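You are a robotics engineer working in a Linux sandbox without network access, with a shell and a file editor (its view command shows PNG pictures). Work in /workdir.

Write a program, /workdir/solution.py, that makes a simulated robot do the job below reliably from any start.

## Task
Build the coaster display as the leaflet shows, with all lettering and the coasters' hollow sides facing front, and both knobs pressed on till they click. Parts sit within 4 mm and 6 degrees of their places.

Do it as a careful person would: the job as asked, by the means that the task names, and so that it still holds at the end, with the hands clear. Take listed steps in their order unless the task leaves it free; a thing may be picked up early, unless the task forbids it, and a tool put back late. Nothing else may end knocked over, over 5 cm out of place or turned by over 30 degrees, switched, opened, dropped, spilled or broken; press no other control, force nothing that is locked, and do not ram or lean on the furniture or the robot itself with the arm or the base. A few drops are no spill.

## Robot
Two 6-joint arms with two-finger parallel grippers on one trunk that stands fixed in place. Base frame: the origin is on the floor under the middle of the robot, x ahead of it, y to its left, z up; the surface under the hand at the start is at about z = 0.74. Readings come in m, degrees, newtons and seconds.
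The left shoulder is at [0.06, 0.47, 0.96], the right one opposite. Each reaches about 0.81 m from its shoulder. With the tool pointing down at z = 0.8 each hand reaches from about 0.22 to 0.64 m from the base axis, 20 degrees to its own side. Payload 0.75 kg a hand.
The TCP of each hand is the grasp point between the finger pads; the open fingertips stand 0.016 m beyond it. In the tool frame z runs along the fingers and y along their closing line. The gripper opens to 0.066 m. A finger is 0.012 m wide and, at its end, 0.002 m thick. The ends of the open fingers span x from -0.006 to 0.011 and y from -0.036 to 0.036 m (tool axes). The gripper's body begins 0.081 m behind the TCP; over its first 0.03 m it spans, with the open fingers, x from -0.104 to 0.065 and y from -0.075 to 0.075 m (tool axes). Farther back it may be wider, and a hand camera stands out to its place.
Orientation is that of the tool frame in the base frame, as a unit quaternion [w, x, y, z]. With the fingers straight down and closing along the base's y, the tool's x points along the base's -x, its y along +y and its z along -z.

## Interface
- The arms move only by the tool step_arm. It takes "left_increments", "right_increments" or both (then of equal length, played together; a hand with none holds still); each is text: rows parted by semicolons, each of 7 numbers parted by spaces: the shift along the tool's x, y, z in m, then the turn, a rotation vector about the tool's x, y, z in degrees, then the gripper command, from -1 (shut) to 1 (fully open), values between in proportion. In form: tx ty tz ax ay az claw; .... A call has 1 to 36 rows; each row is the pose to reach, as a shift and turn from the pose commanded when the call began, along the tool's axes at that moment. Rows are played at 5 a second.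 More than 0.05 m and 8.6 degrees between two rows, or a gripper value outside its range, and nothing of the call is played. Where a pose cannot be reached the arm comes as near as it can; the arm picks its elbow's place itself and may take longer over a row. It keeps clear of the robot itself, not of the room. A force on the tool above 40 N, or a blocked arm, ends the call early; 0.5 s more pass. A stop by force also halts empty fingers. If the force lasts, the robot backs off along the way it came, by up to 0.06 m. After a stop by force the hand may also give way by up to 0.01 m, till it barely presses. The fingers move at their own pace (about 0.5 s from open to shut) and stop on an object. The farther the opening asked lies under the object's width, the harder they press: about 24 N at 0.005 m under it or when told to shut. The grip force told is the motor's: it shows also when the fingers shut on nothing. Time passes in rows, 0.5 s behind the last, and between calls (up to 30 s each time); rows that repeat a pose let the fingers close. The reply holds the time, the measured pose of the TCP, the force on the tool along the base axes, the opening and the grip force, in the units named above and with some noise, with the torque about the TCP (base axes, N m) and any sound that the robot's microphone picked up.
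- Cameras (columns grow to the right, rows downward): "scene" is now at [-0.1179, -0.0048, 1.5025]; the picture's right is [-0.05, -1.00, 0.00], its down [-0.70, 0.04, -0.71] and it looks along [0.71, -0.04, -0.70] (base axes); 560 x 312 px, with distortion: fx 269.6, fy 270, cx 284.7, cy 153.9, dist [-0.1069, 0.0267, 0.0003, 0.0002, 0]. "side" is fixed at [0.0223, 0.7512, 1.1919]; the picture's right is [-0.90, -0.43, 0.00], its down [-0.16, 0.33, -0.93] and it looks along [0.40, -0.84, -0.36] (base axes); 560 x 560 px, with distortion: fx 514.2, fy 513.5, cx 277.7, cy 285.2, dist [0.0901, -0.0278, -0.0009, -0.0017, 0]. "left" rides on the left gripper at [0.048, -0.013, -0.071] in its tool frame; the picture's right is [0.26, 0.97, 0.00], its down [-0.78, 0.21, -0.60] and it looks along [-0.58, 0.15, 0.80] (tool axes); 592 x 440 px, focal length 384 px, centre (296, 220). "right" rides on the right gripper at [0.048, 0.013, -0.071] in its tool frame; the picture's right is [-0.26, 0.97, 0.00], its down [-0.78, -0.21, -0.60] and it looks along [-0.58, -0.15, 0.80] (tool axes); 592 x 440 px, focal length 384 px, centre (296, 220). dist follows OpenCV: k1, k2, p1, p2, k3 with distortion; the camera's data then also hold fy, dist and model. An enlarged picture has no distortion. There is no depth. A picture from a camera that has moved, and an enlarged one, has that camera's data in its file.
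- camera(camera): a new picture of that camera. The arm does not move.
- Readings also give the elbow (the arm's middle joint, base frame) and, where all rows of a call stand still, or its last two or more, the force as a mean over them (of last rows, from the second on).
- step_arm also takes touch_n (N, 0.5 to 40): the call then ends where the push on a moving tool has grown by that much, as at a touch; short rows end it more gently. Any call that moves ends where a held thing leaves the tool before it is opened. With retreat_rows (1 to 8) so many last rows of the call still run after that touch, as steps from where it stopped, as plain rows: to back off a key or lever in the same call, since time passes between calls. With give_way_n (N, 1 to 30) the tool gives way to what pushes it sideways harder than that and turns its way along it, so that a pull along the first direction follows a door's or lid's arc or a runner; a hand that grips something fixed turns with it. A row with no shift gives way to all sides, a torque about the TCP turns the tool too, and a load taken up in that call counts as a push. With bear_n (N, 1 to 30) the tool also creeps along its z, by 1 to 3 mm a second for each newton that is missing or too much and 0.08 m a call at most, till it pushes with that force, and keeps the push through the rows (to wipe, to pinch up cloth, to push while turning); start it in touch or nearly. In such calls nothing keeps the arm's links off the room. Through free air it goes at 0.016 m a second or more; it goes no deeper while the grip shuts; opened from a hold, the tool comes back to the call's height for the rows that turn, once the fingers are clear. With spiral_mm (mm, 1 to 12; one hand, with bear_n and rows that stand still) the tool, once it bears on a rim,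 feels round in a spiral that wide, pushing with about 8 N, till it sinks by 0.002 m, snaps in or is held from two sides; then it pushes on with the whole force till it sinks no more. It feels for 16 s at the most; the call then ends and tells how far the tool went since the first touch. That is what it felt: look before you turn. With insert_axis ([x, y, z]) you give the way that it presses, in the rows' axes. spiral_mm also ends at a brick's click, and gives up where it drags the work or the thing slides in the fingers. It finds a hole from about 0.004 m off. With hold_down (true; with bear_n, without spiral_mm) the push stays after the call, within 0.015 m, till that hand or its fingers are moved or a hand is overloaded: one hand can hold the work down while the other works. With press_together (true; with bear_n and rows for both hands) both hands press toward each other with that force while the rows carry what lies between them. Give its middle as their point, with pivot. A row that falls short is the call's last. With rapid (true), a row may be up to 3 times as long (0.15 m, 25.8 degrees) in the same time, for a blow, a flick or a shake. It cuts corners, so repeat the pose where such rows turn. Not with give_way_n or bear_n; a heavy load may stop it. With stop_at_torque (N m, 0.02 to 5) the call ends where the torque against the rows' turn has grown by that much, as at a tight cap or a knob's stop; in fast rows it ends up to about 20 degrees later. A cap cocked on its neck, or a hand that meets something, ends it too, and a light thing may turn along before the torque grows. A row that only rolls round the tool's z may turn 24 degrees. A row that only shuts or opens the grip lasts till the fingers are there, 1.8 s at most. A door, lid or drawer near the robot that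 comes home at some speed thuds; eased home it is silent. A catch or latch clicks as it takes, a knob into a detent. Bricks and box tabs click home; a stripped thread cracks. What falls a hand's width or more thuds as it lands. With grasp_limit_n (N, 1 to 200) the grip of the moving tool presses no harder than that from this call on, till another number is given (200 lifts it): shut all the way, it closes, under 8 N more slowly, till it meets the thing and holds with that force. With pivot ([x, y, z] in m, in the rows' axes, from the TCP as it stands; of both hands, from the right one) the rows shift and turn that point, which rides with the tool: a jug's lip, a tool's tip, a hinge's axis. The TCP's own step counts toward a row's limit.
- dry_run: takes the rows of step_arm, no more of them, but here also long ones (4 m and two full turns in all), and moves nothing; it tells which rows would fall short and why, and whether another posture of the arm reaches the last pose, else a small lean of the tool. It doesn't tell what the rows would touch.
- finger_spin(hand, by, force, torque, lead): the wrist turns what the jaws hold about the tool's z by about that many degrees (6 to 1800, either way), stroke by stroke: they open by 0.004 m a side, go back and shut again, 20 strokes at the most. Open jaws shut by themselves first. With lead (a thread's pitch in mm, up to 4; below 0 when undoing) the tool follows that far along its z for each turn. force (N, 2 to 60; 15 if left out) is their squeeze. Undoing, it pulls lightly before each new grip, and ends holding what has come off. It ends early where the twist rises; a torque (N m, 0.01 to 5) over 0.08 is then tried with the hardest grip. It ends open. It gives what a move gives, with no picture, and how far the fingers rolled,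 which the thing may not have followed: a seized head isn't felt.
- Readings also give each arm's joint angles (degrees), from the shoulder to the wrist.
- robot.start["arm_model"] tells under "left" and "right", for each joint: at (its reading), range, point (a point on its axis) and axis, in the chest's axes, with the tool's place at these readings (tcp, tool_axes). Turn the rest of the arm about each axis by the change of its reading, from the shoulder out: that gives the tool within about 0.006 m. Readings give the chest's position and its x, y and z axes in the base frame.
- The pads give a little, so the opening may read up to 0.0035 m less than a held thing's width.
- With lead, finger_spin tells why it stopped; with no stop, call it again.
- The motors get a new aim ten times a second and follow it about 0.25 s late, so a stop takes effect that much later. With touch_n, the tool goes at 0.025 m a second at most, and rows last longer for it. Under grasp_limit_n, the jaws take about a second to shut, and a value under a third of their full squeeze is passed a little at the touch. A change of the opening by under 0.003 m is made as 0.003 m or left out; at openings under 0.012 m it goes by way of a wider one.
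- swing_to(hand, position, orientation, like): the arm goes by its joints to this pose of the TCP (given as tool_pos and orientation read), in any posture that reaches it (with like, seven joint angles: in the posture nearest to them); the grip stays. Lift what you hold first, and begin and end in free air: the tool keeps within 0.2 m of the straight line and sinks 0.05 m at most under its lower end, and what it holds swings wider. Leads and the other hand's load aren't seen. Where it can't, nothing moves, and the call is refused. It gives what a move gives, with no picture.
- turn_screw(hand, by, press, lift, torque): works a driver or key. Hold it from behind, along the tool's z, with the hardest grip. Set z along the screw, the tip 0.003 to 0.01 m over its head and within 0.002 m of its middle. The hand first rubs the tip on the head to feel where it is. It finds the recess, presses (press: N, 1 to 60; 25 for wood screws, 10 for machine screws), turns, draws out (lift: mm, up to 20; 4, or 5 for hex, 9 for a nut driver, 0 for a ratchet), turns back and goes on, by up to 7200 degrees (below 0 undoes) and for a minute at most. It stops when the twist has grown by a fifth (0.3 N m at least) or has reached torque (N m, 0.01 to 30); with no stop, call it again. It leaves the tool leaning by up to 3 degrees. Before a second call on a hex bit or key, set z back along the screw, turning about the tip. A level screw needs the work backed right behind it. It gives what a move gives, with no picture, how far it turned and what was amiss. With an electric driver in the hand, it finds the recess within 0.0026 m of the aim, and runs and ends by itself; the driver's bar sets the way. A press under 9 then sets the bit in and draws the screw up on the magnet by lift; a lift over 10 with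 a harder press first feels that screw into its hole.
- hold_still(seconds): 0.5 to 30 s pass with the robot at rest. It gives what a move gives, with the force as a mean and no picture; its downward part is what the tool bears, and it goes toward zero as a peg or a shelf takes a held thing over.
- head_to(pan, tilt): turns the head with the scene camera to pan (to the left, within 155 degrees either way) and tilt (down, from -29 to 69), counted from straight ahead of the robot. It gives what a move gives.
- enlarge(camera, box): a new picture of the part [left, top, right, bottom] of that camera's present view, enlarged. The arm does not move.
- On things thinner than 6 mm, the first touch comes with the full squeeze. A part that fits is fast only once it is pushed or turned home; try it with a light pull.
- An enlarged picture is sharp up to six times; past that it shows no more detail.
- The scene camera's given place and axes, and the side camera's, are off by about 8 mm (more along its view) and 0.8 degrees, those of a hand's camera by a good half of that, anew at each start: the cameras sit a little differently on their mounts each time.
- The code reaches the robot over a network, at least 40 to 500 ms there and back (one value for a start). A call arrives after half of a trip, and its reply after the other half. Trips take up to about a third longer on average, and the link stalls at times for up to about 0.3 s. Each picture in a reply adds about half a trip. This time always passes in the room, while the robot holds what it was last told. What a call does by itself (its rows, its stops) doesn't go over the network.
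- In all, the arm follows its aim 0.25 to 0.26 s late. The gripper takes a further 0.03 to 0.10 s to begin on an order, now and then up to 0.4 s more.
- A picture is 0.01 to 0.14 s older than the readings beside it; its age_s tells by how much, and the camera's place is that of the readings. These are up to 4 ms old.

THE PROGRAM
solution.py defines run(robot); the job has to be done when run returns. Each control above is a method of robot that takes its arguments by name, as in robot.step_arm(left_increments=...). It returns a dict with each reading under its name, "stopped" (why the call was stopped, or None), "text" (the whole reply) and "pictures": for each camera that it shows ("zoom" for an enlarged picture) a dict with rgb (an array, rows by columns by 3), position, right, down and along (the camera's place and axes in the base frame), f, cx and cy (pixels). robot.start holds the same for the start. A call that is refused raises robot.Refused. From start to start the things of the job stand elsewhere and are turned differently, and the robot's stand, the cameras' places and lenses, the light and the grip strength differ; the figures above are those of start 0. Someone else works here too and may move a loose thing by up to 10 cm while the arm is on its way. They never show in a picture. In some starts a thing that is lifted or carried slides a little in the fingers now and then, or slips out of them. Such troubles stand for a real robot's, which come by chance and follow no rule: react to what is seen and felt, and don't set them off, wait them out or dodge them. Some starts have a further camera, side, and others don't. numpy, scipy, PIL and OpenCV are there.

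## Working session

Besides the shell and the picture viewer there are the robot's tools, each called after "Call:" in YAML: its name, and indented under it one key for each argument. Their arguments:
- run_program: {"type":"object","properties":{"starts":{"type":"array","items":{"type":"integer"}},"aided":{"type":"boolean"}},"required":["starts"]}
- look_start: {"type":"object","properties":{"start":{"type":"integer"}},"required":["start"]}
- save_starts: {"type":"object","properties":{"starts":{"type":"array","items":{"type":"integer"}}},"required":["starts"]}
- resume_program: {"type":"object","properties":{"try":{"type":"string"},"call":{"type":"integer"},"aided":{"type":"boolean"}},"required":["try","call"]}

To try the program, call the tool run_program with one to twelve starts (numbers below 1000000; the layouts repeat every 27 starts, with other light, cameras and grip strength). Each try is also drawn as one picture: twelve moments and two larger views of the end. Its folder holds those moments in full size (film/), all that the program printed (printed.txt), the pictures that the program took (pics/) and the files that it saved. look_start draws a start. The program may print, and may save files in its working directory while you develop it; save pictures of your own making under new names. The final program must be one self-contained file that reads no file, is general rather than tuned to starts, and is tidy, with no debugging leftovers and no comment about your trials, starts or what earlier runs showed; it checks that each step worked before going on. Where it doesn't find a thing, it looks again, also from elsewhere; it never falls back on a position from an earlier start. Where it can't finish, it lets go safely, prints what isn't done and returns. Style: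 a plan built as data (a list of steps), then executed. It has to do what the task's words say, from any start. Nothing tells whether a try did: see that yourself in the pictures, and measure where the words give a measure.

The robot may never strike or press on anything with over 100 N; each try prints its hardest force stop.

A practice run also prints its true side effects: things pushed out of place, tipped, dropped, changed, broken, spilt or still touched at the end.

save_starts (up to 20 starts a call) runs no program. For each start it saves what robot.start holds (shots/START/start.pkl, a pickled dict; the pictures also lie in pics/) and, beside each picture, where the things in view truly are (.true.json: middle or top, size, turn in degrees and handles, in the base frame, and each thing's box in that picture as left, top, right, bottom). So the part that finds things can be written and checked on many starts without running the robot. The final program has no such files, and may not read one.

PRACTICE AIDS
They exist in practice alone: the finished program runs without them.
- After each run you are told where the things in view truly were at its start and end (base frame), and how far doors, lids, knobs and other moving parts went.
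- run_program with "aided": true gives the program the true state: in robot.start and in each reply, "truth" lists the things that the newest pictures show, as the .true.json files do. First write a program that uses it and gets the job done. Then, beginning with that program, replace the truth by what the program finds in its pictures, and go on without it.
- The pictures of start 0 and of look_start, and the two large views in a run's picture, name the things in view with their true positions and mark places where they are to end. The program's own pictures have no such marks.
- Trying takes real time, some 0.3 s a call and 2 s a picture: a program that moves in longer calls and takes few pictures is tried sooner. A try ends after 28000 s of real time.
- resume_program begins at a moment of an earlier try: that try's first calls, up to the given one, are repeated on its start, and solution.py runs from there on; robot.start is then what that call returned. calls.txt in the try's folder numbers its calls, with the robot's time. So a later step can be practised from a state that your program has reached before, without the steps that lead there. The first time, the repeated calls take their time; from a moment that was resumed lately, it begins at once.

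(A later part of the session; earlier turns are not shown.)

Call:
run_program:
  starts: [2,3]

```text
start 2: the program crashed; ended at 41 s after 32 calls; force stops 0; side effects: none; picture: runs/006_start2/film.png
truly, at the start (base frame, m): terrazzo display plinth middle [0.501, 0.001, 0.777], turned -89.0 degrees; slotted oak riser middle [0.376, -0.001, 0.771], turned -89.0 degrees; purple display coaster middle [0.394, -0.321, 0.8], turned -89.0 degrees; blue display coaster middle [0.556, -0.302, 0.8], turned -89.0 degrees; green display coaster middle [0.286, -0.323, 0.8], turned -89.0 degrees; yellow display coaster middle [0.448, -0.304, 0.8], turned -89.0 degrees; orange display coaster middle [0.34, -0.306, 0.8], turned -89.0 degrees; red display coaster middle [0.502, -0.319, 0.8], turned -89.0 degrees; sign post middle [0.525, 0.342, 0.852], turned -89.0 degrees; sign post middle [0.526, 0.272, 0.852], turned -89.0 degrees; header sign middle [0.296, -0.002, 0.769], turned -89.0 degrees; black price tile middle [0.346, 0.303, 0.774], turned -89.0 degrees; white price tile middle [0.286, 0.302, 0.774], turned -89.0 degrees; post knob middle [0.435, 0.34, 0.762], turned -89.0 degrees; post knob middle [0.418, 0.241, 0.762], turned -166.0 degrees; coaster display work board middle [0.416, 0.0, 0.753], turned -89.0 degrees
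truly, at the end (base frame, m): terrazzo display plinth middle [0.501, 0.001, 0.777], turned -89.0 degrees; slotted oak riser middle [0.376, -0.001, 0.771], turned -89.0 degrees; purple display coaster middle [0.394, -0.321, 0.8], turned -89.0 degrees; blue display coaster middle [0.556, -0.302, 0.8], turned -89.0 degrees; green display coaster middle [0.286, -0.323, 0.8], turned -89.0 degrees; yellow display coaster middle [0.448, -0.304, 0.8], turned -89.0 degrees; orange display coaster middle [0.34, -0.306, 0.8], turned -89.0 degrees; red display coaster middle [0.502, -0.319, 0.8], turned -89.0 degrees; sign post middle [0.525, 0.342, 0.852], turned -89.0 degrees; sign post middle [0.526, 0.272, 0.852], turned -89.0 degrees; header sign middle [0.296, -0.002, 0.769], turned -89.0 degrees; black price tile middle [0.346, 0.303, 0.774], turned -89.0 degrees; white price tile middle [0.286, 0.302, 0.774], turned -89.0 degrees; post knob middle [0.435, 0.34, 0.762], turned -89.0 degrees; post knob middle [0.418, 0.241, 0.762], turned -166.0 degrees; coaster display work board middle [0.416, 0.0, 0.753], turned -89.0 degrees
   0.24  0.39] [ -3.9  -0.6 -11.1] [0.2, 0.5, -1.5]
hold     [ 0.39  1.32  0.64 -0.2   0.24  0.39] [ -3.4  -0.5 -10.2] [-0.2, 0.7, -2.0]
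hold     [ 0.39  1.22  0.44 -0.2   0.24  0.39] [-2.7 -0.1 -9.3] [-0.2, 0.2, -1.4]
-0.15    [ 0.24  1.27  0.59 -0.05  0.19  0.24] [-2.9 -0.6 -9.7] [1.7, 0.6, -1.3]
-0.30    [ 0.39  1.32  0.64 -0.    0.34  0.39] [ -4.   -0.4 -10.8] [0.7, -0.3, -1.9]
-0.45    [0.34 1.17 0.79 0.05 0.19 0.44] [ -4.   -0.4 -10.4] [0.9, 0.1, -1.7]
-0.60    [0.19 1.32 0.64 0.2  0.44 0.29] [ -3.9  -1.2 -10.7] [0.4, 0.0, -1.8]
-0.75    [0.24 1.27 0.79 0.25 0.09 0.24] [ -3.3  -0.5 -10.9] [0.5, 1.0, -1.8]
0        [-0.31  0.42  0.04 -0.3  -0.06 -0.21] [ 1.8 -1.7 -2.6] [1.5, 0.6, 1.4]
+0.30    [-0.21  0.22  0.04 -0.4  -0.16 -0.11] [ 2.  -1.3 -1.6] [0.4, 0.2, 1.8]
+0.60    [-0.31  0.22  0.24 -0.1  -0.16 -0.31] [ 1.  -1.9 -2.1] [0.1, -0.3, 1.3]
+0.90    [-0.51  0.12  0.44 -0.   -0.36 -0.51] [ 1.6 -2.5 -2.6] [0.0, 0.6, 0.4]
+1.20    [-0.61  0.12  0.34 -0.   -0.46 -0.71] [ 2.4 -2.2 -2.2] [1.2, 0.7, 0.8]
+1.50    [-0.41  0.22  0.24 -0.4  -0.36 -0.41] [ 2.4 -2.3 -2.4] [0.6, -0.1, 0.0]
+1.80    [-0.41  0.22  0.24 -0.2  -0.26 -0.51] [ 1.6 -2.  -2. ] [0.8, -0.2, 0.4]
+2.10    [-0.41 -0.08  0.44 -0.2  -0.36 -0.51] [ 1.7 -2.3 -1.4] [1.4, 1.0, 1.2]
+2.40    [-0.41  0.32  0.14 -0.1  -0.16 -0.51] [ 1.7 -1.8 -2.2] [1.3, -1.5, 1.2]
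fast     [0.19 1.32 0.94 0.2  0.44 0.09] [ -4.4  -1.2 -13.2] [0.2, 0.1, -1.7]
Traceback (most recent call last):
  File "solution.py", line 117, in run
    go(-3*s,2,'fast');go(0*s,1,'fast+0');go(3*s,1,'fast');go(0*s,1,'fast-0')
                      ~~^^^^^^^^^^^^^^^^
  File "solution.py", line 108, in go
    to=q+np.radians(d); jmove(R,{h:[cur+(to-cur)*min(i,n)/n for i in range(1,n+1+hold)]}); cur=to
                        ~~~~~^^^^^^^^^^^^^^^^^^^^^^^^^^^^^^^^^^^^^^^^^^^^^^^^^^^^^^^^^^^^
  File "solution.py", line 97, in jmove
    return R.call('step_arm',**a,**k)
           ~~~~~~^^^^^^^^^^^^^^^^^^^^
  File "solution.py", line 39, in call
    r=getattr(s.r,name)(**k); s.n+=1
Refused: row 1 steps farther than a row can; nothing moved

start 3: the program crashed; ended at 47 s after 32 calls; force stops 0; side effects: none; picture: runs/006_start3/film.png
truly, at the start (base frame, m): terrazzo display plinth middle [0.546, 0.003, 0.777], turned -89.0 degrees; slotted oak riser middle [0.421, 0.001, 0.771], turned -89.0 degrees; purple display coaster middle [0.44, -0.319, 0.8], turned -89.0 degrees; blue display coaster middle [0.601, -0.3, 0.8], turned -89.0 degrees; green display coaster middle [0.332, -0.321, 0.8], turned -89.0 degrees; yellow display coaster middle [0.493, -0.302, 0.8], turned -89.0 degrees; orange display coaster middle [0.385, -0.304, 0.8], turned -89.0 degrees; red display coaster middle [0.548, -0.317, 0.8], turned -89.0 degrees; sign post middle [0.57, 0.344, 0.852], turned -89.0 degrees; sign post middle [0.571, 0.274, 0.852], turned -89.0 degrees; header sign middle [0.341, -0.001, 0.769], turned -89.0 degrees; black price tile middle [0.39, 0.305, 0.774], turned -89.0 degrees; white price tile middle [0.33, 0.304, 0.774], turned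 -89.0 degrees; post knob middle [0.481, 0.317, 0.762], turned 106.0 degrees; post knob middle [0.481, 0.272, 0.762], turned -89.0 degrees; coaster display work board middle [0.461, 0.002, 0.753], turned -89.0 degrees
truly, at the end (base frame, m): terrazzo display plinth middle [0.546, 0.003, 0.777], turned -89.0 degrees; slotted oak riser middle [0.421, 0.001, 0.771], turned -89.0 degrees; purple display coaster middle [0.44, -0.319, 0.8], turned -89.0 degrees; blue display coaster middle [0.601, -0.3, 0.8], turned -89.0 degrees; green display coaster middle [0.332, -0.321, 0.8], turned -89.0 degrees; yellow display coaster middle [0.493, -0.302, 0.8], turned -89.0 degrees; orange display coaster middle [0.385, -0.304, 0.8], turned -89.0 degrees; red display coaster middle [0.548, -0.317, 0.8], turned -89.0 degrees; sign post middle [0.57, 0.344, 0.852], turned -89.0 degrees; sign post middle [0.571, 0.274, 0.852], turned -89.0 degrees; header sign middle [0.341, -0.001, 0.769], turned -89.0 degrees; black price tile middle [0.39, 0.305, 0.774], turned -89.0 degrees; white price tile middle [0.33, 0.304, 0.774], turned -89.0 degrees; post knob middle [0.481, 0.317, 0.762], turned 106.0 degrees; post knob middle [0.481, 0.272, 0.762], turned -89.0 degrees; coaster display work board middle [0.461, 0.002, 0.753], turned -89.0 degrees
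-12.1] [-1.0, 0.0, -1.3]
hold     [ 0.29  1.32  0.84 -0.1   0.14  0.39] [ -3.7  -1.5 -11.6] [-1.2, -0.6, -2.1]
hold     [ 0.29  1.32  0.74 -0.1   0.14  0.39] [ -3.2  -1.1 -10.7] [0.0, 0.4, -1.5]
-0.15    [0.14 1.17 0.89 0.05 0.09 0.24] [ -3.   -1.6 -10.8] [0.1, 1.2, -1.7]
-0.30    [ 0.29  1.32  0.94 -0.    0.24  0.39] [ -4.5  -1.9 -12.2] [1.1, -0.1, -2.8]
-0.45    [ 0.24  1.27  1.09  0.15 -0.01  0.34] [ -4.2  -1.2 -12.1] [-1.3, 0.4, -2.2]
-0.60    [ 0.19  1.32  1.14 -0.1  -0.06  0.09] [ -3.7  -2.  -13.3] [-0.3, 1.1, -2.8]
-0.75    [ 0.14  1.07  1.19  0.05 -0.21  0.04] [ -3.7  -2.  -12. ] [0.7, 1.3, -1.3]
0        [-0.61  0.22  0.44 -0.1  -0.06 -0.71] [ 0.9 -3.7 -3.7] [0.7, -0.1, 1.4]
+0.30    [-0.31  0.32  0.14 -0.3   0.04 -0.51] [ 1.  -2.3 -2.5] [-0.4, -0.1, 1.1]
+0.60    [-0.21  0.22  0.14 -0.3   0.04 -0.01] [ 0.9 -2.2 -2. ] [-0.8, -1.6, 0.8]
+0.90    [-0.51  0.12  0.34 -0.   -0.26 -0.31] [ 1.6 -2.3 -2.3] [0.7, 0.8, 1.5]
+1.20    [-0.51  0.22  0.14 -0.2  -0.26 -0.41] [ 2.7 -1.9 -1.7] [0.3, -1.2, 1.5]
+1.50    [-0.51  0.32  0.04 -0.   -0.06 -0.51] [ 2.2 -1.7 -1.7] [0.2, -0.6, 1.8]
+1.80    [-0.51  0.12  0.24 -0.2  -0.16 -0.61] [ 1.9 -2.6 -2. ] [0.6, -0.1, 1.6]
+2.10    [-0.31  0.12  0.34 -0.2  -0.46 -0.51] [ 1.7 -2.  -2.6] [0.9, 0.6, 0.8]
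+2.40    [-0.21  0.22  0.44 -0.2  -0.36 -0.21] [ 0.7 -1.7 -2.9] [-0.3, 0.2, 1.0]
fast     [0.19 1.32 1.44 0.1  0.04 0.19] [ -4.3  -1.9 -16. ] [-0.2, -0.3, -1.8]
Traceback (most recent call last):
  File "solution.py", line 117, in run
    go(-3*s,2,'fast');go(0*s,1,'fast+0');go(3*s,1,'fast');go(0*s,1,'fast-0')
                      ~~^^^^^^^^^^^^^^^^
  File "solution.py", line 108, in go
    to=q+np.radians(d); jmove(R,{h:[cur+(to-cur)*min(i,n)/n for i in range(1,n+1+hold)]}); cur=to
                        ~~~~~^^^^^^^^^^^^^^^^^^^^^^^^^^^^^^^^^^^^^^^^^^^^^^^^^^^^^^^^^^^^
  File "solution.py", line 97, in jmove
    return R.call('step_arm',**a,**k)
           ~~~~~~^^^^^^^^^^^^^^^^^^^^
  File "solution.py", line 39, in call
    r=getattr(s.r,name)(**k); s.n+=1
Refused: row 1 steps farther than a row can; nothing moved
```

```bash
cd /workdir; cat runs/006_start2/printed.txt | sed -n 31,95p; sed -n 31,62p runs/006_start3/printed.txt
```

```text
  File "<frozen runpy>", line 203, in _run_module_as_main
  File "<frozen runpy>", line 88, in _run_code
  File "solution.py", line 117, in run
    go(-3*s,2,'fast');go(0*s,1,'fast+0');go(3*s,1,'fast');go(0*s,1,'fast-0')
                      ~~^^^^^^^^^^^^^^^^
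  File "solution.py", line 108, in go
    to=q+np.radians(d); jmove(R,{h:[cur+(to-cur)*min(i,n)/n for i in range(1,n+1+hold)]}); cur=to
                        ~~~~~^^^^^^^^^^^^^^^^^^^^^^^^^^^^^^^^^^^^^^^^^^^^^^^^^^^^^^^^^^^^
  File "solution.py", line 97, in jmove
    return R.call('step_arm',**a,**k)
           ~~~~~~^^^^^^^^^^^^^^^^^^^^
  File "solution.py", line 39, in call
    r=getattr(s.r,name)(**k); s.n+=1
           ~~~~~~~~~~~~^^
Refused: row 1 steps farther than a row can; nothing moved
  File "<frozen runpy>", line 203, in _run_module_as_main
  File "<frozen runpy>", line 88, in _run_code
  File "solution.py", line 117, in run
    go(-3*s,2,'fast');go(0*s,1,'fast+0');go(3*s,1,'fast');go(0*s,1,'fast-0')
                      ~~^^^^^^^^^^^^^^^^
  File "solution.py", line 108, in go
    to=q+np.radians(d); jmove(R,{h:[cur+(to-cur)*min(i,n)/n for i in range(1,n+1+hold)]}); cur=to
                        ~~~~~^^^^^^^^^^^^^^^^^^^^^^^^^^^^^^^^^^^^^^^^^^^^^^^^^^^^^^^^^^^^
  File "solution.py", line 97, in jmove
    return R.call('step_arm',**a,**k)
           ~~~~~~^^^^^^^^^^^^^^^^^^^^
  File "solution.py", line 39, in call
    r=getattr(s.r,name)(**k); s.n+=1
           ~~~~~~~~~~~~^^
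Refused: row 1 steps farther than a row can; nothing moved
```

```bash
cd /workdir; ls -la . dev runs src; wc -l dev/*.py; cat dev/base.py dev/base2.py
```

```text
.:
total 40
drwxr-xr-x  8 agent agent 4096 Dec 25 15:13 .
drwxr-xr-x 22 root  root  4096 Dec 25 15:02 ..
drwxr-xr-x  2 agent agent 4096 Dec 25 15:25 dev
drwxr-xr-x  2 agent agent 4096 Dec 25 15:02 pics
drwxr-xr-x 10 agent agent 4096 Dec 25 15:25 runs
drwxr-xr-x 42 agent agent 4096 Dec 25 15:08 shots
-rw-r--r--  1 agent agent 6249 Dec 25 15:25 solution.py
drwxr-xr-x  2 agent agent 4096 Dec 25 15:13 src
drwxr-xr-x  3 agent agent 4096 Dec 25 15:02 start0

dev:
total 10856
drwxr-xr-x 2 agent agent    4096 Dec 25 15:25 .
drwxr-xr-x 8 agent agent    4096 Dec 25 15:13 ..
-rw-r--r-- 1 agent agent 3911205 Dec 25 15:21 a.png
-rw-r--r-- 1 agent agent    3256 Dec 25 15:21 armfit.py
-rw-r--r-- 1 agent agent    1370 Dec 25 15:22 armfit2.py
-rw-r--r-- 1 agent agent 2976835 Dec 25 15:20 b.png
-rw-r--r-- 1 agent agent    2466 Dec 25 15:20 ba0.py
-rw-r--r-- 1 agent agent    3978 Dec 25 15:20 ba1.py
-rw-r--r-- 1 agent agent    3928 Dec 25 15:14 base.py
-rw-r--r-- 1 agent agent    1065 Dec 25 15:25 base2.py
-rw-r--r-- 1 agent agent 4157252 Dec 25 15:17 c.png
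-rw-r--r-- 1 agent agent    1820 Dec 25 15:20 cad.py
-rw-r--r-- 1 agent agent    1822 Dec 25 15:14 e1.py
-rw-r--r-- 1 agent agent    1256 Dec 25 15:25 e2.py
-rw-r--r-- 1 agent agent    5566 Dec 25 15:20 eng.py
-rw-r--r-- 1 agent agent    1003 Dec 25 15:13 kin0.py
-rw-r--r-- 1 agent agent    1225 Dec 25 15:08 m.py
-rw-r--r-- 1 agent agent     605 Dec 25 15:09 mont.py
-rw-r--r-- 1 agent agent    1231 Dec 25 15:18 rect.py

runs:
total 40
drwxr-xr-x 10 agent agent 4096 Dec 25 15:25 .
drwxr-xr-x  8 agent agent 4096 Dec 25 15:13 ..
drwxr-xr-x  4 agent agent 4096 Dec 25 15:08 003_start0
drwxr-xr-x  4 agent agent 4096 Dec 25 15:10 004_start14
drwxr-xr-x  4 agent agent 4096 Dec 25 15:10 004_start21
drwxr-xr-x  4 agent agent 4096 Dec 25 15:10 004_start26
drwxr-xr-x  4 agent agent 4096 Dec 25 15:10 004_start5
drwxr-xr-x  4 agent agent 4096 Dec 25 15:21 005_start2
drwxr-xr-x  4 agent agent 4096 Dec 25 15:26 006_start2
drwxr-xr-x  4 agent agent 4096 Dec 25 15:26 006_start3

src:
total 8
drwxr-xr-x 2 agent agent 4096 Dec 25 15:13 .
drwxr-xr-x 8 agent agent 4096 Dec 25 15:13 ..
   54 dev/armfit.py
   25 dev/armfit2.py
   50 dev/ba0.py
   71 dev/ba1.py
   76 dev/base.py
   22 dev/base2.py
   18 dev/cad.py
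   41 dev/e1.py
   23 dev/e2.py
  102 dev/eng.py
   18 dev/kin0.py
   22 dev/m.py
   15 dev/mont.py
   20 dev/rect.py
  557 total
import numpy as np, time, pickle, cv2
from scipy.spatial.transform import Rotation as Rot
np.set_printoptions(precision=4,suppress=True,linewidth=160)
def unit(v): v=np.asarray(v,float); return v/np.linalg.norm(v)
def rot(v): return Rot.from_rotvec(np.asarray(v,float)).as_matrix()
def rotvec(R): return Rot.from_matrix(R).as_rotvec()
def pose(R=np.eye(3),p=(0,0,0)):
    T=np.eye(4);T[:3,:3]=R;T[:3,3]=p;return T
def inv(T): return pose(T[:3,:3].T,-T[:3,:3].T@T[:3,3])
def tool(p,z,x):
    z=unit(z); x=unit(np.asarray(x,float)-z*np.dot(x,z)); return pose(np.column_stack([x,np.cross(z,x),z]),p)
def proj(p,X):
    d=np.asarray(X,float)-p['position']
    c=np.array([d@p['right'],d@p['down'],d@p['along']])
    x,y=c[0]/c[2],c[1]/c[2]
    if 'dist' in p:
        k=p['dist']; r2=x*x+y*y; s=1+k[0]*r2+k[1]*r2*r2
        x,y=x*s,y*s
    return np.array([p['f']*x+p['cx'],p.get('fy',p['f'])*y+p['cy']])
def ik(hand,T):
    s=1 if hand=='right' else -1
    w=T[:3,3]-0.2*T[:3,2]-[0.06,-0.47*s,0.96]
    a=np.arctan2(w[1],w[0]); r=np.hypot(w[0],w[1]); d=np.hypot(r,w[2])
    L1=np.hypot(.0595,.3);L2=.3;b=np.arctan2(.0595,.3)
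    if d>L1+L2: return None,d
    g=np.arccos((d*d-L1*L1-L2*L2)/(2*L1*L2))
    up=np.arctan2(r,w[2])-np.arctan2(L2*np.sin(g),L1+L2*np.cos(g))
    q1=up-b;q3=g+b
    M=(rot([0,0,a])@rot([0,q1+q3,0])).T@T[:3,:3]
    e=Rot.from_matrix(M).as_euler('ZYZ')
    return np.degrees([s*a,q1,0,q3,s*e[0],e[1],s*e[2]]),d
LOG=[]
class Rob:
    def __init__(s,robot):
        s.r=robot; s.last=robot.start; s.n=0
        s.cmd={h:s.read(h) for h in ('left','right')}; s.grip={'left':1,'right':1}
        LOG.append(('start',{},robot.start))
    def call(s,name,**k):
        r=getattr(s.r,name)(**k); s.n+=1
        if 'left_tool_pos' in r: s.last=r
        LOG.append((name,k,r,{h:s.cmd[h].copy() for h in s.cmd},s.last))
        if r.get('stopped'): print('  stopped:',r['stopped'])
        return r
    def read(s,h): return pose(Rot.from_quat(np.roll(s.last[h+'_orientation'],-1)).as_matrix(),s.last[h+'_tool_pos'])
    def swing(s,h,T):
        q,d=ik(h,T)
        s.cmd[h]=T.copy()
        return s.call('swing_to',hand=h,position=[float(v) for v in T[:3,3]],orientation=[float(v) for v in np.roll(Rot.from_matrix(T[:3,:3]).as_quat(),1)],like=[float(v) for v in q])
    def rows(s,h,T,n,grip,hold):
        D=inv(s.cmd[h])@T; v=np.degrees(rotvec(D[:3,:3])); out=[]
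        for i in list(range(1,n+1))+[n]*hold:
            out.append(' '.join('%.5f'%x for x in [*(D[:3,3]*i/n),*(v*i/n),grip]))
        return '; '.join(out)
    def move(s,goals,step=0.03,grip=None,hold=0,**k):
        n=1
        for h,T in goals.items():
            D=inv(s.cmd[h])@T
            n=max(n,int(np.ceil(np.linalg.norm(D[:3,3])/step)),int(np.ceil(np.degrees(np.linalg.norm(rotvec(D[:3,:3])))/7)))
            if grip is not None: s.grip[h]=grip
        a={h+'_increments':s.rows(h,T,n,s.grip[h],hold) for h,T in goals.items()}
        for h,T in goals.items(): s.cmd[h]=T.copy()
        return s.call('step_arm',**a,**k)
    def cam(s,c): return s.call('camera',camera=c)['pictures'][c]
    def zoom(s,c,box): return s.call('enlarge',camera=c,box=[int(round(b)) for b in box])['pictures']['zoom']
    def zoom_at(s,c,p,X,w):
        u=proj(p,X); H,W=p['rgb'].shape[:2]; h=w*H/W
        u=np.clip(u,[w,h],[W-w,H-h])
        return s.zoom(c,[u[0]-w,u[1]-h,u[0]+w,u[1]+h])
    def truth(s,key): return [t for t in s.last['truth'] if key in t['name']]
    def show(s,h,tag=''):
        T=s.read(h);C=s.cmd[h]
        print(tag,h,'t=%.1f'%s.last['t'],'pos',T[:3,3],'err mm',np.round((T[:3,3]-C[:3,3])*1000,1),'deg',np.round(np.degrees(rotvec(T[:3,:3]@C[:3,:3].T)),2),'F',s.last[h+'_wrist_force'],'open',s.last[h+'_opening'],s.last[h+'_grasp_force'])
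def save(): pickle.dump(LOG,open('log.pkl','wb'))
def park(R):
    R.swing('left',tool([0.25,0.47,1.10],[0,0,-1],[-1,0,0]))
    R.swing('right',tool([0.25,-0.47,1.10],[0,0,-1],[-1,0,0]))
PTS=np.array([[0,0,0],[0,0,0],[.0595,0,.3],[.0595,0,.6],[.0595,0,.6],[.0595,0,.6]]);AX=np.array([[0,0,1],[0,1,0],[0,1,0],[0,0,1],[0,1,0],[0,0,1.]])
def sg(h): return np.array([1,1,1,1,1,1.]) if h=='right' else np.array([-1,1,1,-1,1,-1.])
def sh(h): return np.array([.06,.47 if h=='left' else -.47,.96])
def fk(h,q):
    T=pose(p=sh(h))
    for p,a,x in zip(PTS,AX,q):
        R=rot(a*x);T=T@pose(R,p-R@p)
    return T@pose(p=[.0595,0,.8])
def ik6(h,T):
    q,d=ik(h,T); assert q is not None,d
    return np.radians(np.delete(q,2))*sg(h)
def readq(R,h): return np.radians(np.delete(R.last[h+'_joint angles'],2))*sg(h)
def jmove(R,paths,grip=None,**k):
    a={}
    for h,Q in paths.items():
        if grip is not None: R.grip[h]=grip
        rows=[]
        for q in Q:
            D=inv(R.cmd[h])@fk(h,q); rows.append(' '.join('%.6f'%x for x in [*D[:3,3],*np.degrees(rotvec(D[:3,:3])),R.grip[h]]))
        a[h+'_increments']='; '.join(rows); R.cmd[h]=fk(h,Q[-1])
    return R.call('step_arm',**a,**k)
def nudge(T,d): return pose(rot(d[3:])@T[:3,:3],T[:3,3]+d[:3])
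```

```bash
cd /workdir; cat dev/eng.py dev/cad.py
```

```text
from base import *
from scipy.spatial import ConvexHull
from scipy.ndimage import gaussian_filter1d
def box(x,y,z): return np.array([[a,b,c] for a in x for b in y for c in z],float)
def ring(r,z,n=24,c=(0,0)):
    a=np.arange(n)*2*np.pi/n; r=r*2/(1+np.cos(np.pi/n))
    return np.column_stack([c[0]+r*np.cos(a),c[1]+r*np.sin(a),np.full(n,z)])
def lathe(prof,n=24,c=(0,0)): return np.vstack([ring(r,z,n,c) for r,z in prof])
def rectangle(cx,cy,lx,ly,z): return np.array([[cx-lx/2,cy-ly/2,z],[cx+lx/2,cy-ly/2,z],[cx+lx/2,cy+ly/2,z],[cx-lx/2,cy+ly/2,z]])
class Shape:
    def __init__(s,solids,marks=()):
        V=[];E=[];N1=[];N2=[];O=[];P=[];s.hulls=[];K=[];n0=0
        for paint,pts in solids:
            h=ConvexHull(pts); eq=h.equations
            c=pts.mean(0)
            s.hulls.append((np.unique(eq.round(6),axis=0),c,np.linalg.norm(pts-c,axis=1).max()))
            if paint is not None:
              for i,tri in enumerate(h.simplices):
                for k,j in enumerate(h.neighbors[i]):
                    if j>i and eq[i,:3]@eq[j,:3]<0.99999:
                        E.append(np.delete(tri,k)+n0);N1.append(eq[i,:3]);N2.append(eq[j,:3]);O.append(unit(eq[i,:3]+eq[j,:3]));P.append(paint);K.append(0)
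            V.append(pts);n0+=len(pts)
        for paint,pts in marks:
            n=len(pts); nz=unit(np.cross(pts[1]-pts[0],pts[2]-pts[1]))
            for i in range(n):
                E.append([n0+i,n0+(i+1)%n]);N1.append(nz);N2.append(nz);O.append(unit(np.cross(pts[(i+1)%n]-pts[i],nz)));P.append(paint);K.append(1)
            V.append(pts);n0+=n
        s.V=np.vstack(V);s.E=np.array(E).reshape(-1,2).astype(int);s.N1=np.array(N1);s.N2=np.array(N2);s.O=np.array(O);s.P=np.array(P);s.mark=np.array(K,bool)
def app(T,X): return X@T[:3,:3].T+T[:3,3]
class View:
    def __init__(s,p):
        s.rgb=p['rgb'];s.img=p['rgb'].astype('f4');s.f=p['f'];s.c=np.array([p['cx'],p['cy']])
        R=np.column_stack([p['right'],p['down'],p['along']]);u,_,v=np.linalg.svd(R)
        s.given=pose(u@v,p['position']);s.T=s.given.copy();s.H,s.W=s.rgb.shape[:2]
    def px(s,X):
        c=app(inv(s.T),X);z=np.maximum(c[...,2:],1e-3);return s.f*c[...,:2]/z+s.c-s.off,z[...,0]
    off=0.5
    def at(s,U,img=None):
        return cv2.remap(s.img if img is None else img,U[...,0].astype('f4'),U[...,1].astype('f4'),cv2.INTER_LINEAR,borderMode=cv2.BORDER_REPLICATE)
def hidden(eye,X,bodies,skin=0.0004):
    out=np.zeros(len(X),bool)
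    for sh,T in bodies:
        Ti=inv(T);e=app(Ti,eye);D=app(Ti,X)-e;DD=(D*D).sum(1)
        for eq,c,r in sh.hulls:
            t=np.clip(D@(c-e)/DD,0,1)
            k=np.flatnonzero((((e+t[:,None]*D-c)**2).sum(1)<r*r)&~out)
            if not len(k): continue
            a=eq[:,:3]@e+eq[:,3]+skin;b=D[k]@eq[:,:3].T
            with np.errstate(divide='ignore',invalid='ignore'): t=-a/b
            t0=np.where(b<0,t,0).max(1);t1=np.where(b>0,t,1).min(1)
            out[k]|=np.maximum(t0,0)<np.minimum(t1,1)
    return out
def samples(v,sh,T,bodies,gap=5,crease=False):
    eye=app(inv(T),v.T[:3,3]);A=sh.V[sh.E[:,0]];B=sh.V[sh.E[:,1]]
    to=eye-(A+B)/2; to/=np.linalg.norm(to,axis=1,keepdims=True)
    c1=(sh.N1*to).sum(1);c2=(sh.N2*to).sum(1)
    sil=(c1>0)!=(c2>0)
    cr=(c1>0.1)&(c2>0.1)&((sh.N1*sh.N2).sum(1)<0.5)&crease
    k=np.flatnonzero(sil|cr|(sh.mark&(c1>0.2)))
    mid=app(T,(A[k]+B[k])/2); z=np.maximum(np.linalg.norm(mid-v.T[:3,3],axis=1),0.05)
    L=np.linalg.norm(np.cross(B[k]-A[k],to[k]),axis=1)*v.f/z/gap
    n=np.diff(np.round(np.r_[0,np.cumsum(np.minimum(L,300))])).astype(int)
    e=np.repeat(k,n);t=(np.arange(n.sum())-np.repeat(np.cumsum(n)-n,n)+.5)/np.repeat(n,n)
    X=A[e]+t[:,None]*(B[e]-A[e]);W=app(T,X);U,z=v.px(W)
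    ok=(z>0.02)&(U>3).all(1)&(U<[v.W-4,v.H-4]).all(1)
    e,t,X,W,U=e[ok],t[ok],X[ok],W[ok],U[ok]
    ok=~hidden(v.T[:3,3],W,bodies)
    e,t,X,W,U=e[ok],t[ok],X[ok],W[ok],U[ok]
    d=B[e]-A[e];d/=np.linalg.norm(d,axis=1,keepdims=True)
    tg=v.px(app(T,X+1e-4*d))[0]-U;N=tg[:,::-1]*[1,-1];N/=np.linalg.norm(N,axis=1,keepdims=True)+1e-12
    N*=np.sign(((v.px(app(T,X+1e-4*sh.O[e]))[0]-U)*N).sum(1)+1e-12)[:,None]
    return dict(e=e,t=t,X=X,U=U,N=N,paint=sh.P[e],crease=cr[e])
def search(v,S,reach):
    """profiles -> strength along the normal"""
    s=np.arange(-reach-4,reach+4.01,0.5);N=S['N'];Tn=N[:,::-1]*[1,-1]
    P=sum(v.at(S['U'][:,None]+s[None,:,None]*N[:,None]+o*Tn[:,None]) for o in (-1.2,0,1.2))/3
    G=gaussian_filter1d(P,1.6,axis=1,order=1)*2
    m=np.linalg.norm(G,axis=2)
    V=P.max(2)
    dark=S['paint']=='dark'
    g=gaussian_filter1d(V,1.6,axis=1,order=1)*2
    ins=np.roll(V,5,1);out=np.roll(V,-5,1)
    m[dark]=(np.maximum(g,0)*1.7*(ins<0.55*out))[dark]
    return s[8:-8],m[:,8:-8]
def pick(s,m,sig,thr=3):
    pk=(m[:,1:-1]>m[:,:-2])&(m[:,1:-1]>=m[:,2:])&(m[:,1:-1]>thr)
    sc=pk*np.sqrt(m[:,1:-1])*np.exp(-.5*(s[1:-1]/sig)**2)
    j=sc.argmax(1)+1;i=np.arange(len(m));ok=sc.max(1)>0
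    a,b,c=m[i,j-1],m[i,j],m[i,j+1]
    return s[j]+0.25*(a-c)/np.minimum(a-2*b+c,-1e-6),b,ok
def grad(v,W,N):
    c=app(inv(v.T),W);z=c[:,2:]
    g=np.column_stack([N*v.f/z,-(N*c[:,:2]).sum(1,keepdims=True)*v.f/z**2])
    return g@v.T[:3,:3].T
def nudge(T,d): return pose(rot(d[3:])@T[:3,:3],T[:3,3]+d[:3])
def draw(v,items,bodies,sc=2,crease=True):
    im=cv2.resize(v.rgb[...,::-1],None,fx=sc,fy=sc,interpolation=cv2.INTER_CUBIC)
    for sh,T in items:
        if not len(sh.E): continue
        for u in samples(v,sh,T,bodies,4,crease)['U']:
            cv2.circle(im,tuple(np.round(((u+.5)*sc-.5)*8).astype(int)),5,(255,255,0),-1,cv2.LINE_AA,3)
    return im
from eng import *
D=dict(pt=.030,hx=.04,hy=.18,hr=.011,sx=-.009,sy=.106,sw=.016,sl=.084,tx=-.045,ty=.053,tw=.012,tl=.056,px=.04,py=.053,pr=.004,ph=.014,
 rw=.04,rh=.045,rsw=.012,rsl=.080,rsy=.106,gl=.388,gw=.02,gh=.04,ghy=.18,ghr=.0045,
 cx0=-.155,cx1=.155,cy0=-.372,cy1=-.252,ch=.018,sx0=.095,sx1=.135,sy0=.245,sy1=.365,sh=.02,tx0=-.145,tx1=-.045,ty0=.268,ty1=.342,th=.016,
 bx=.17,by=.4,bt=.009,pw=.065,pl=.2,rl=.16,cr=.05,ct=.005,postr=.008,posth=.15,tipr=.0035,tl2=.025,tw2=.003,th2=.021,kr=.0125,kh=.0135,kb=.008)
def shapes(d):
    class O:pass
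    o=O();o.__dict__.update(d);S={}
    S['plinth']=Shape([('any',box([-o.pw,o.pw],[-o.pl,o.pl],[-o.pt,0]))]+[('any',lathe([(o.pr,0),(o.pr,o.ph-.002),(o.pr-.002,o.ph)],16,(o.px,s*o.py))) for s in(1,-1)],
       [('dark',ring(o.hr,0,24,(o.hx,s*o.hy))) for s in(1,-1)]+[('dark',rectangle(o.sx,s*o.sy,o.sw,o.sl,0)) for s in(1,0,-1)]+[('dark',rectangle(o.tx,s*o.ty,o.tw,o.tl,0)) for s in(1,-1)])
    S['riser']=Shape([('any',box([-o.rw/2,o.rw/2],[-o.rl,o.rl],[0,o.rh]))],[('dark',rectangle(0,s*o.rsy,o.rsw,o.rsl,o.rh-0.002)) for s in(1,0,-1)][:0])
    S['sign']=Shape([('any',box([-o.gw/2,o.gw/2],[-o.gl/2,o.gl/2],[0,o.gh]))])
    S['board']=Shape([('any',box([-o.bx,o.bx],[-o.by,o.by],[-o.bt,0])),('any',box([o.cx0,o.cx1],[o.cy0,o.cy1],[0,o.ch])),('any',box([o.sx0,o.sx1],[o.sy0,o.sy1],[0,o.sh])),('any',box([o.tx0,o.tx1],[o.ty0,o.ty1],[0,o.th]))])
    S['coaster']=Shape([('any',lathe([(o.cr,-o.ct),(o.cr,o.ct)],48)[:,[2,0,1]])])
    S['post']=Shape([('any',lathe([(o.postr,0),(o.postr,o.posth)])),('any',lathe([(o.tipr,o.posth),(o.tipr,.202),(.002,.204)],16))])
    S['tile']=Shape([('any',box([-o.tw2,o.tw2],[-o.tl2,o.tl2],[-o.th2,o.th2]))])
    S['knob']=Shape([('any',lathe([(o.kr*np.sin(a)+1e-4,o.kh*(1+np.cos(a))) for a in np.linspace(0.1,2.6,10)]))])
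    return S
```

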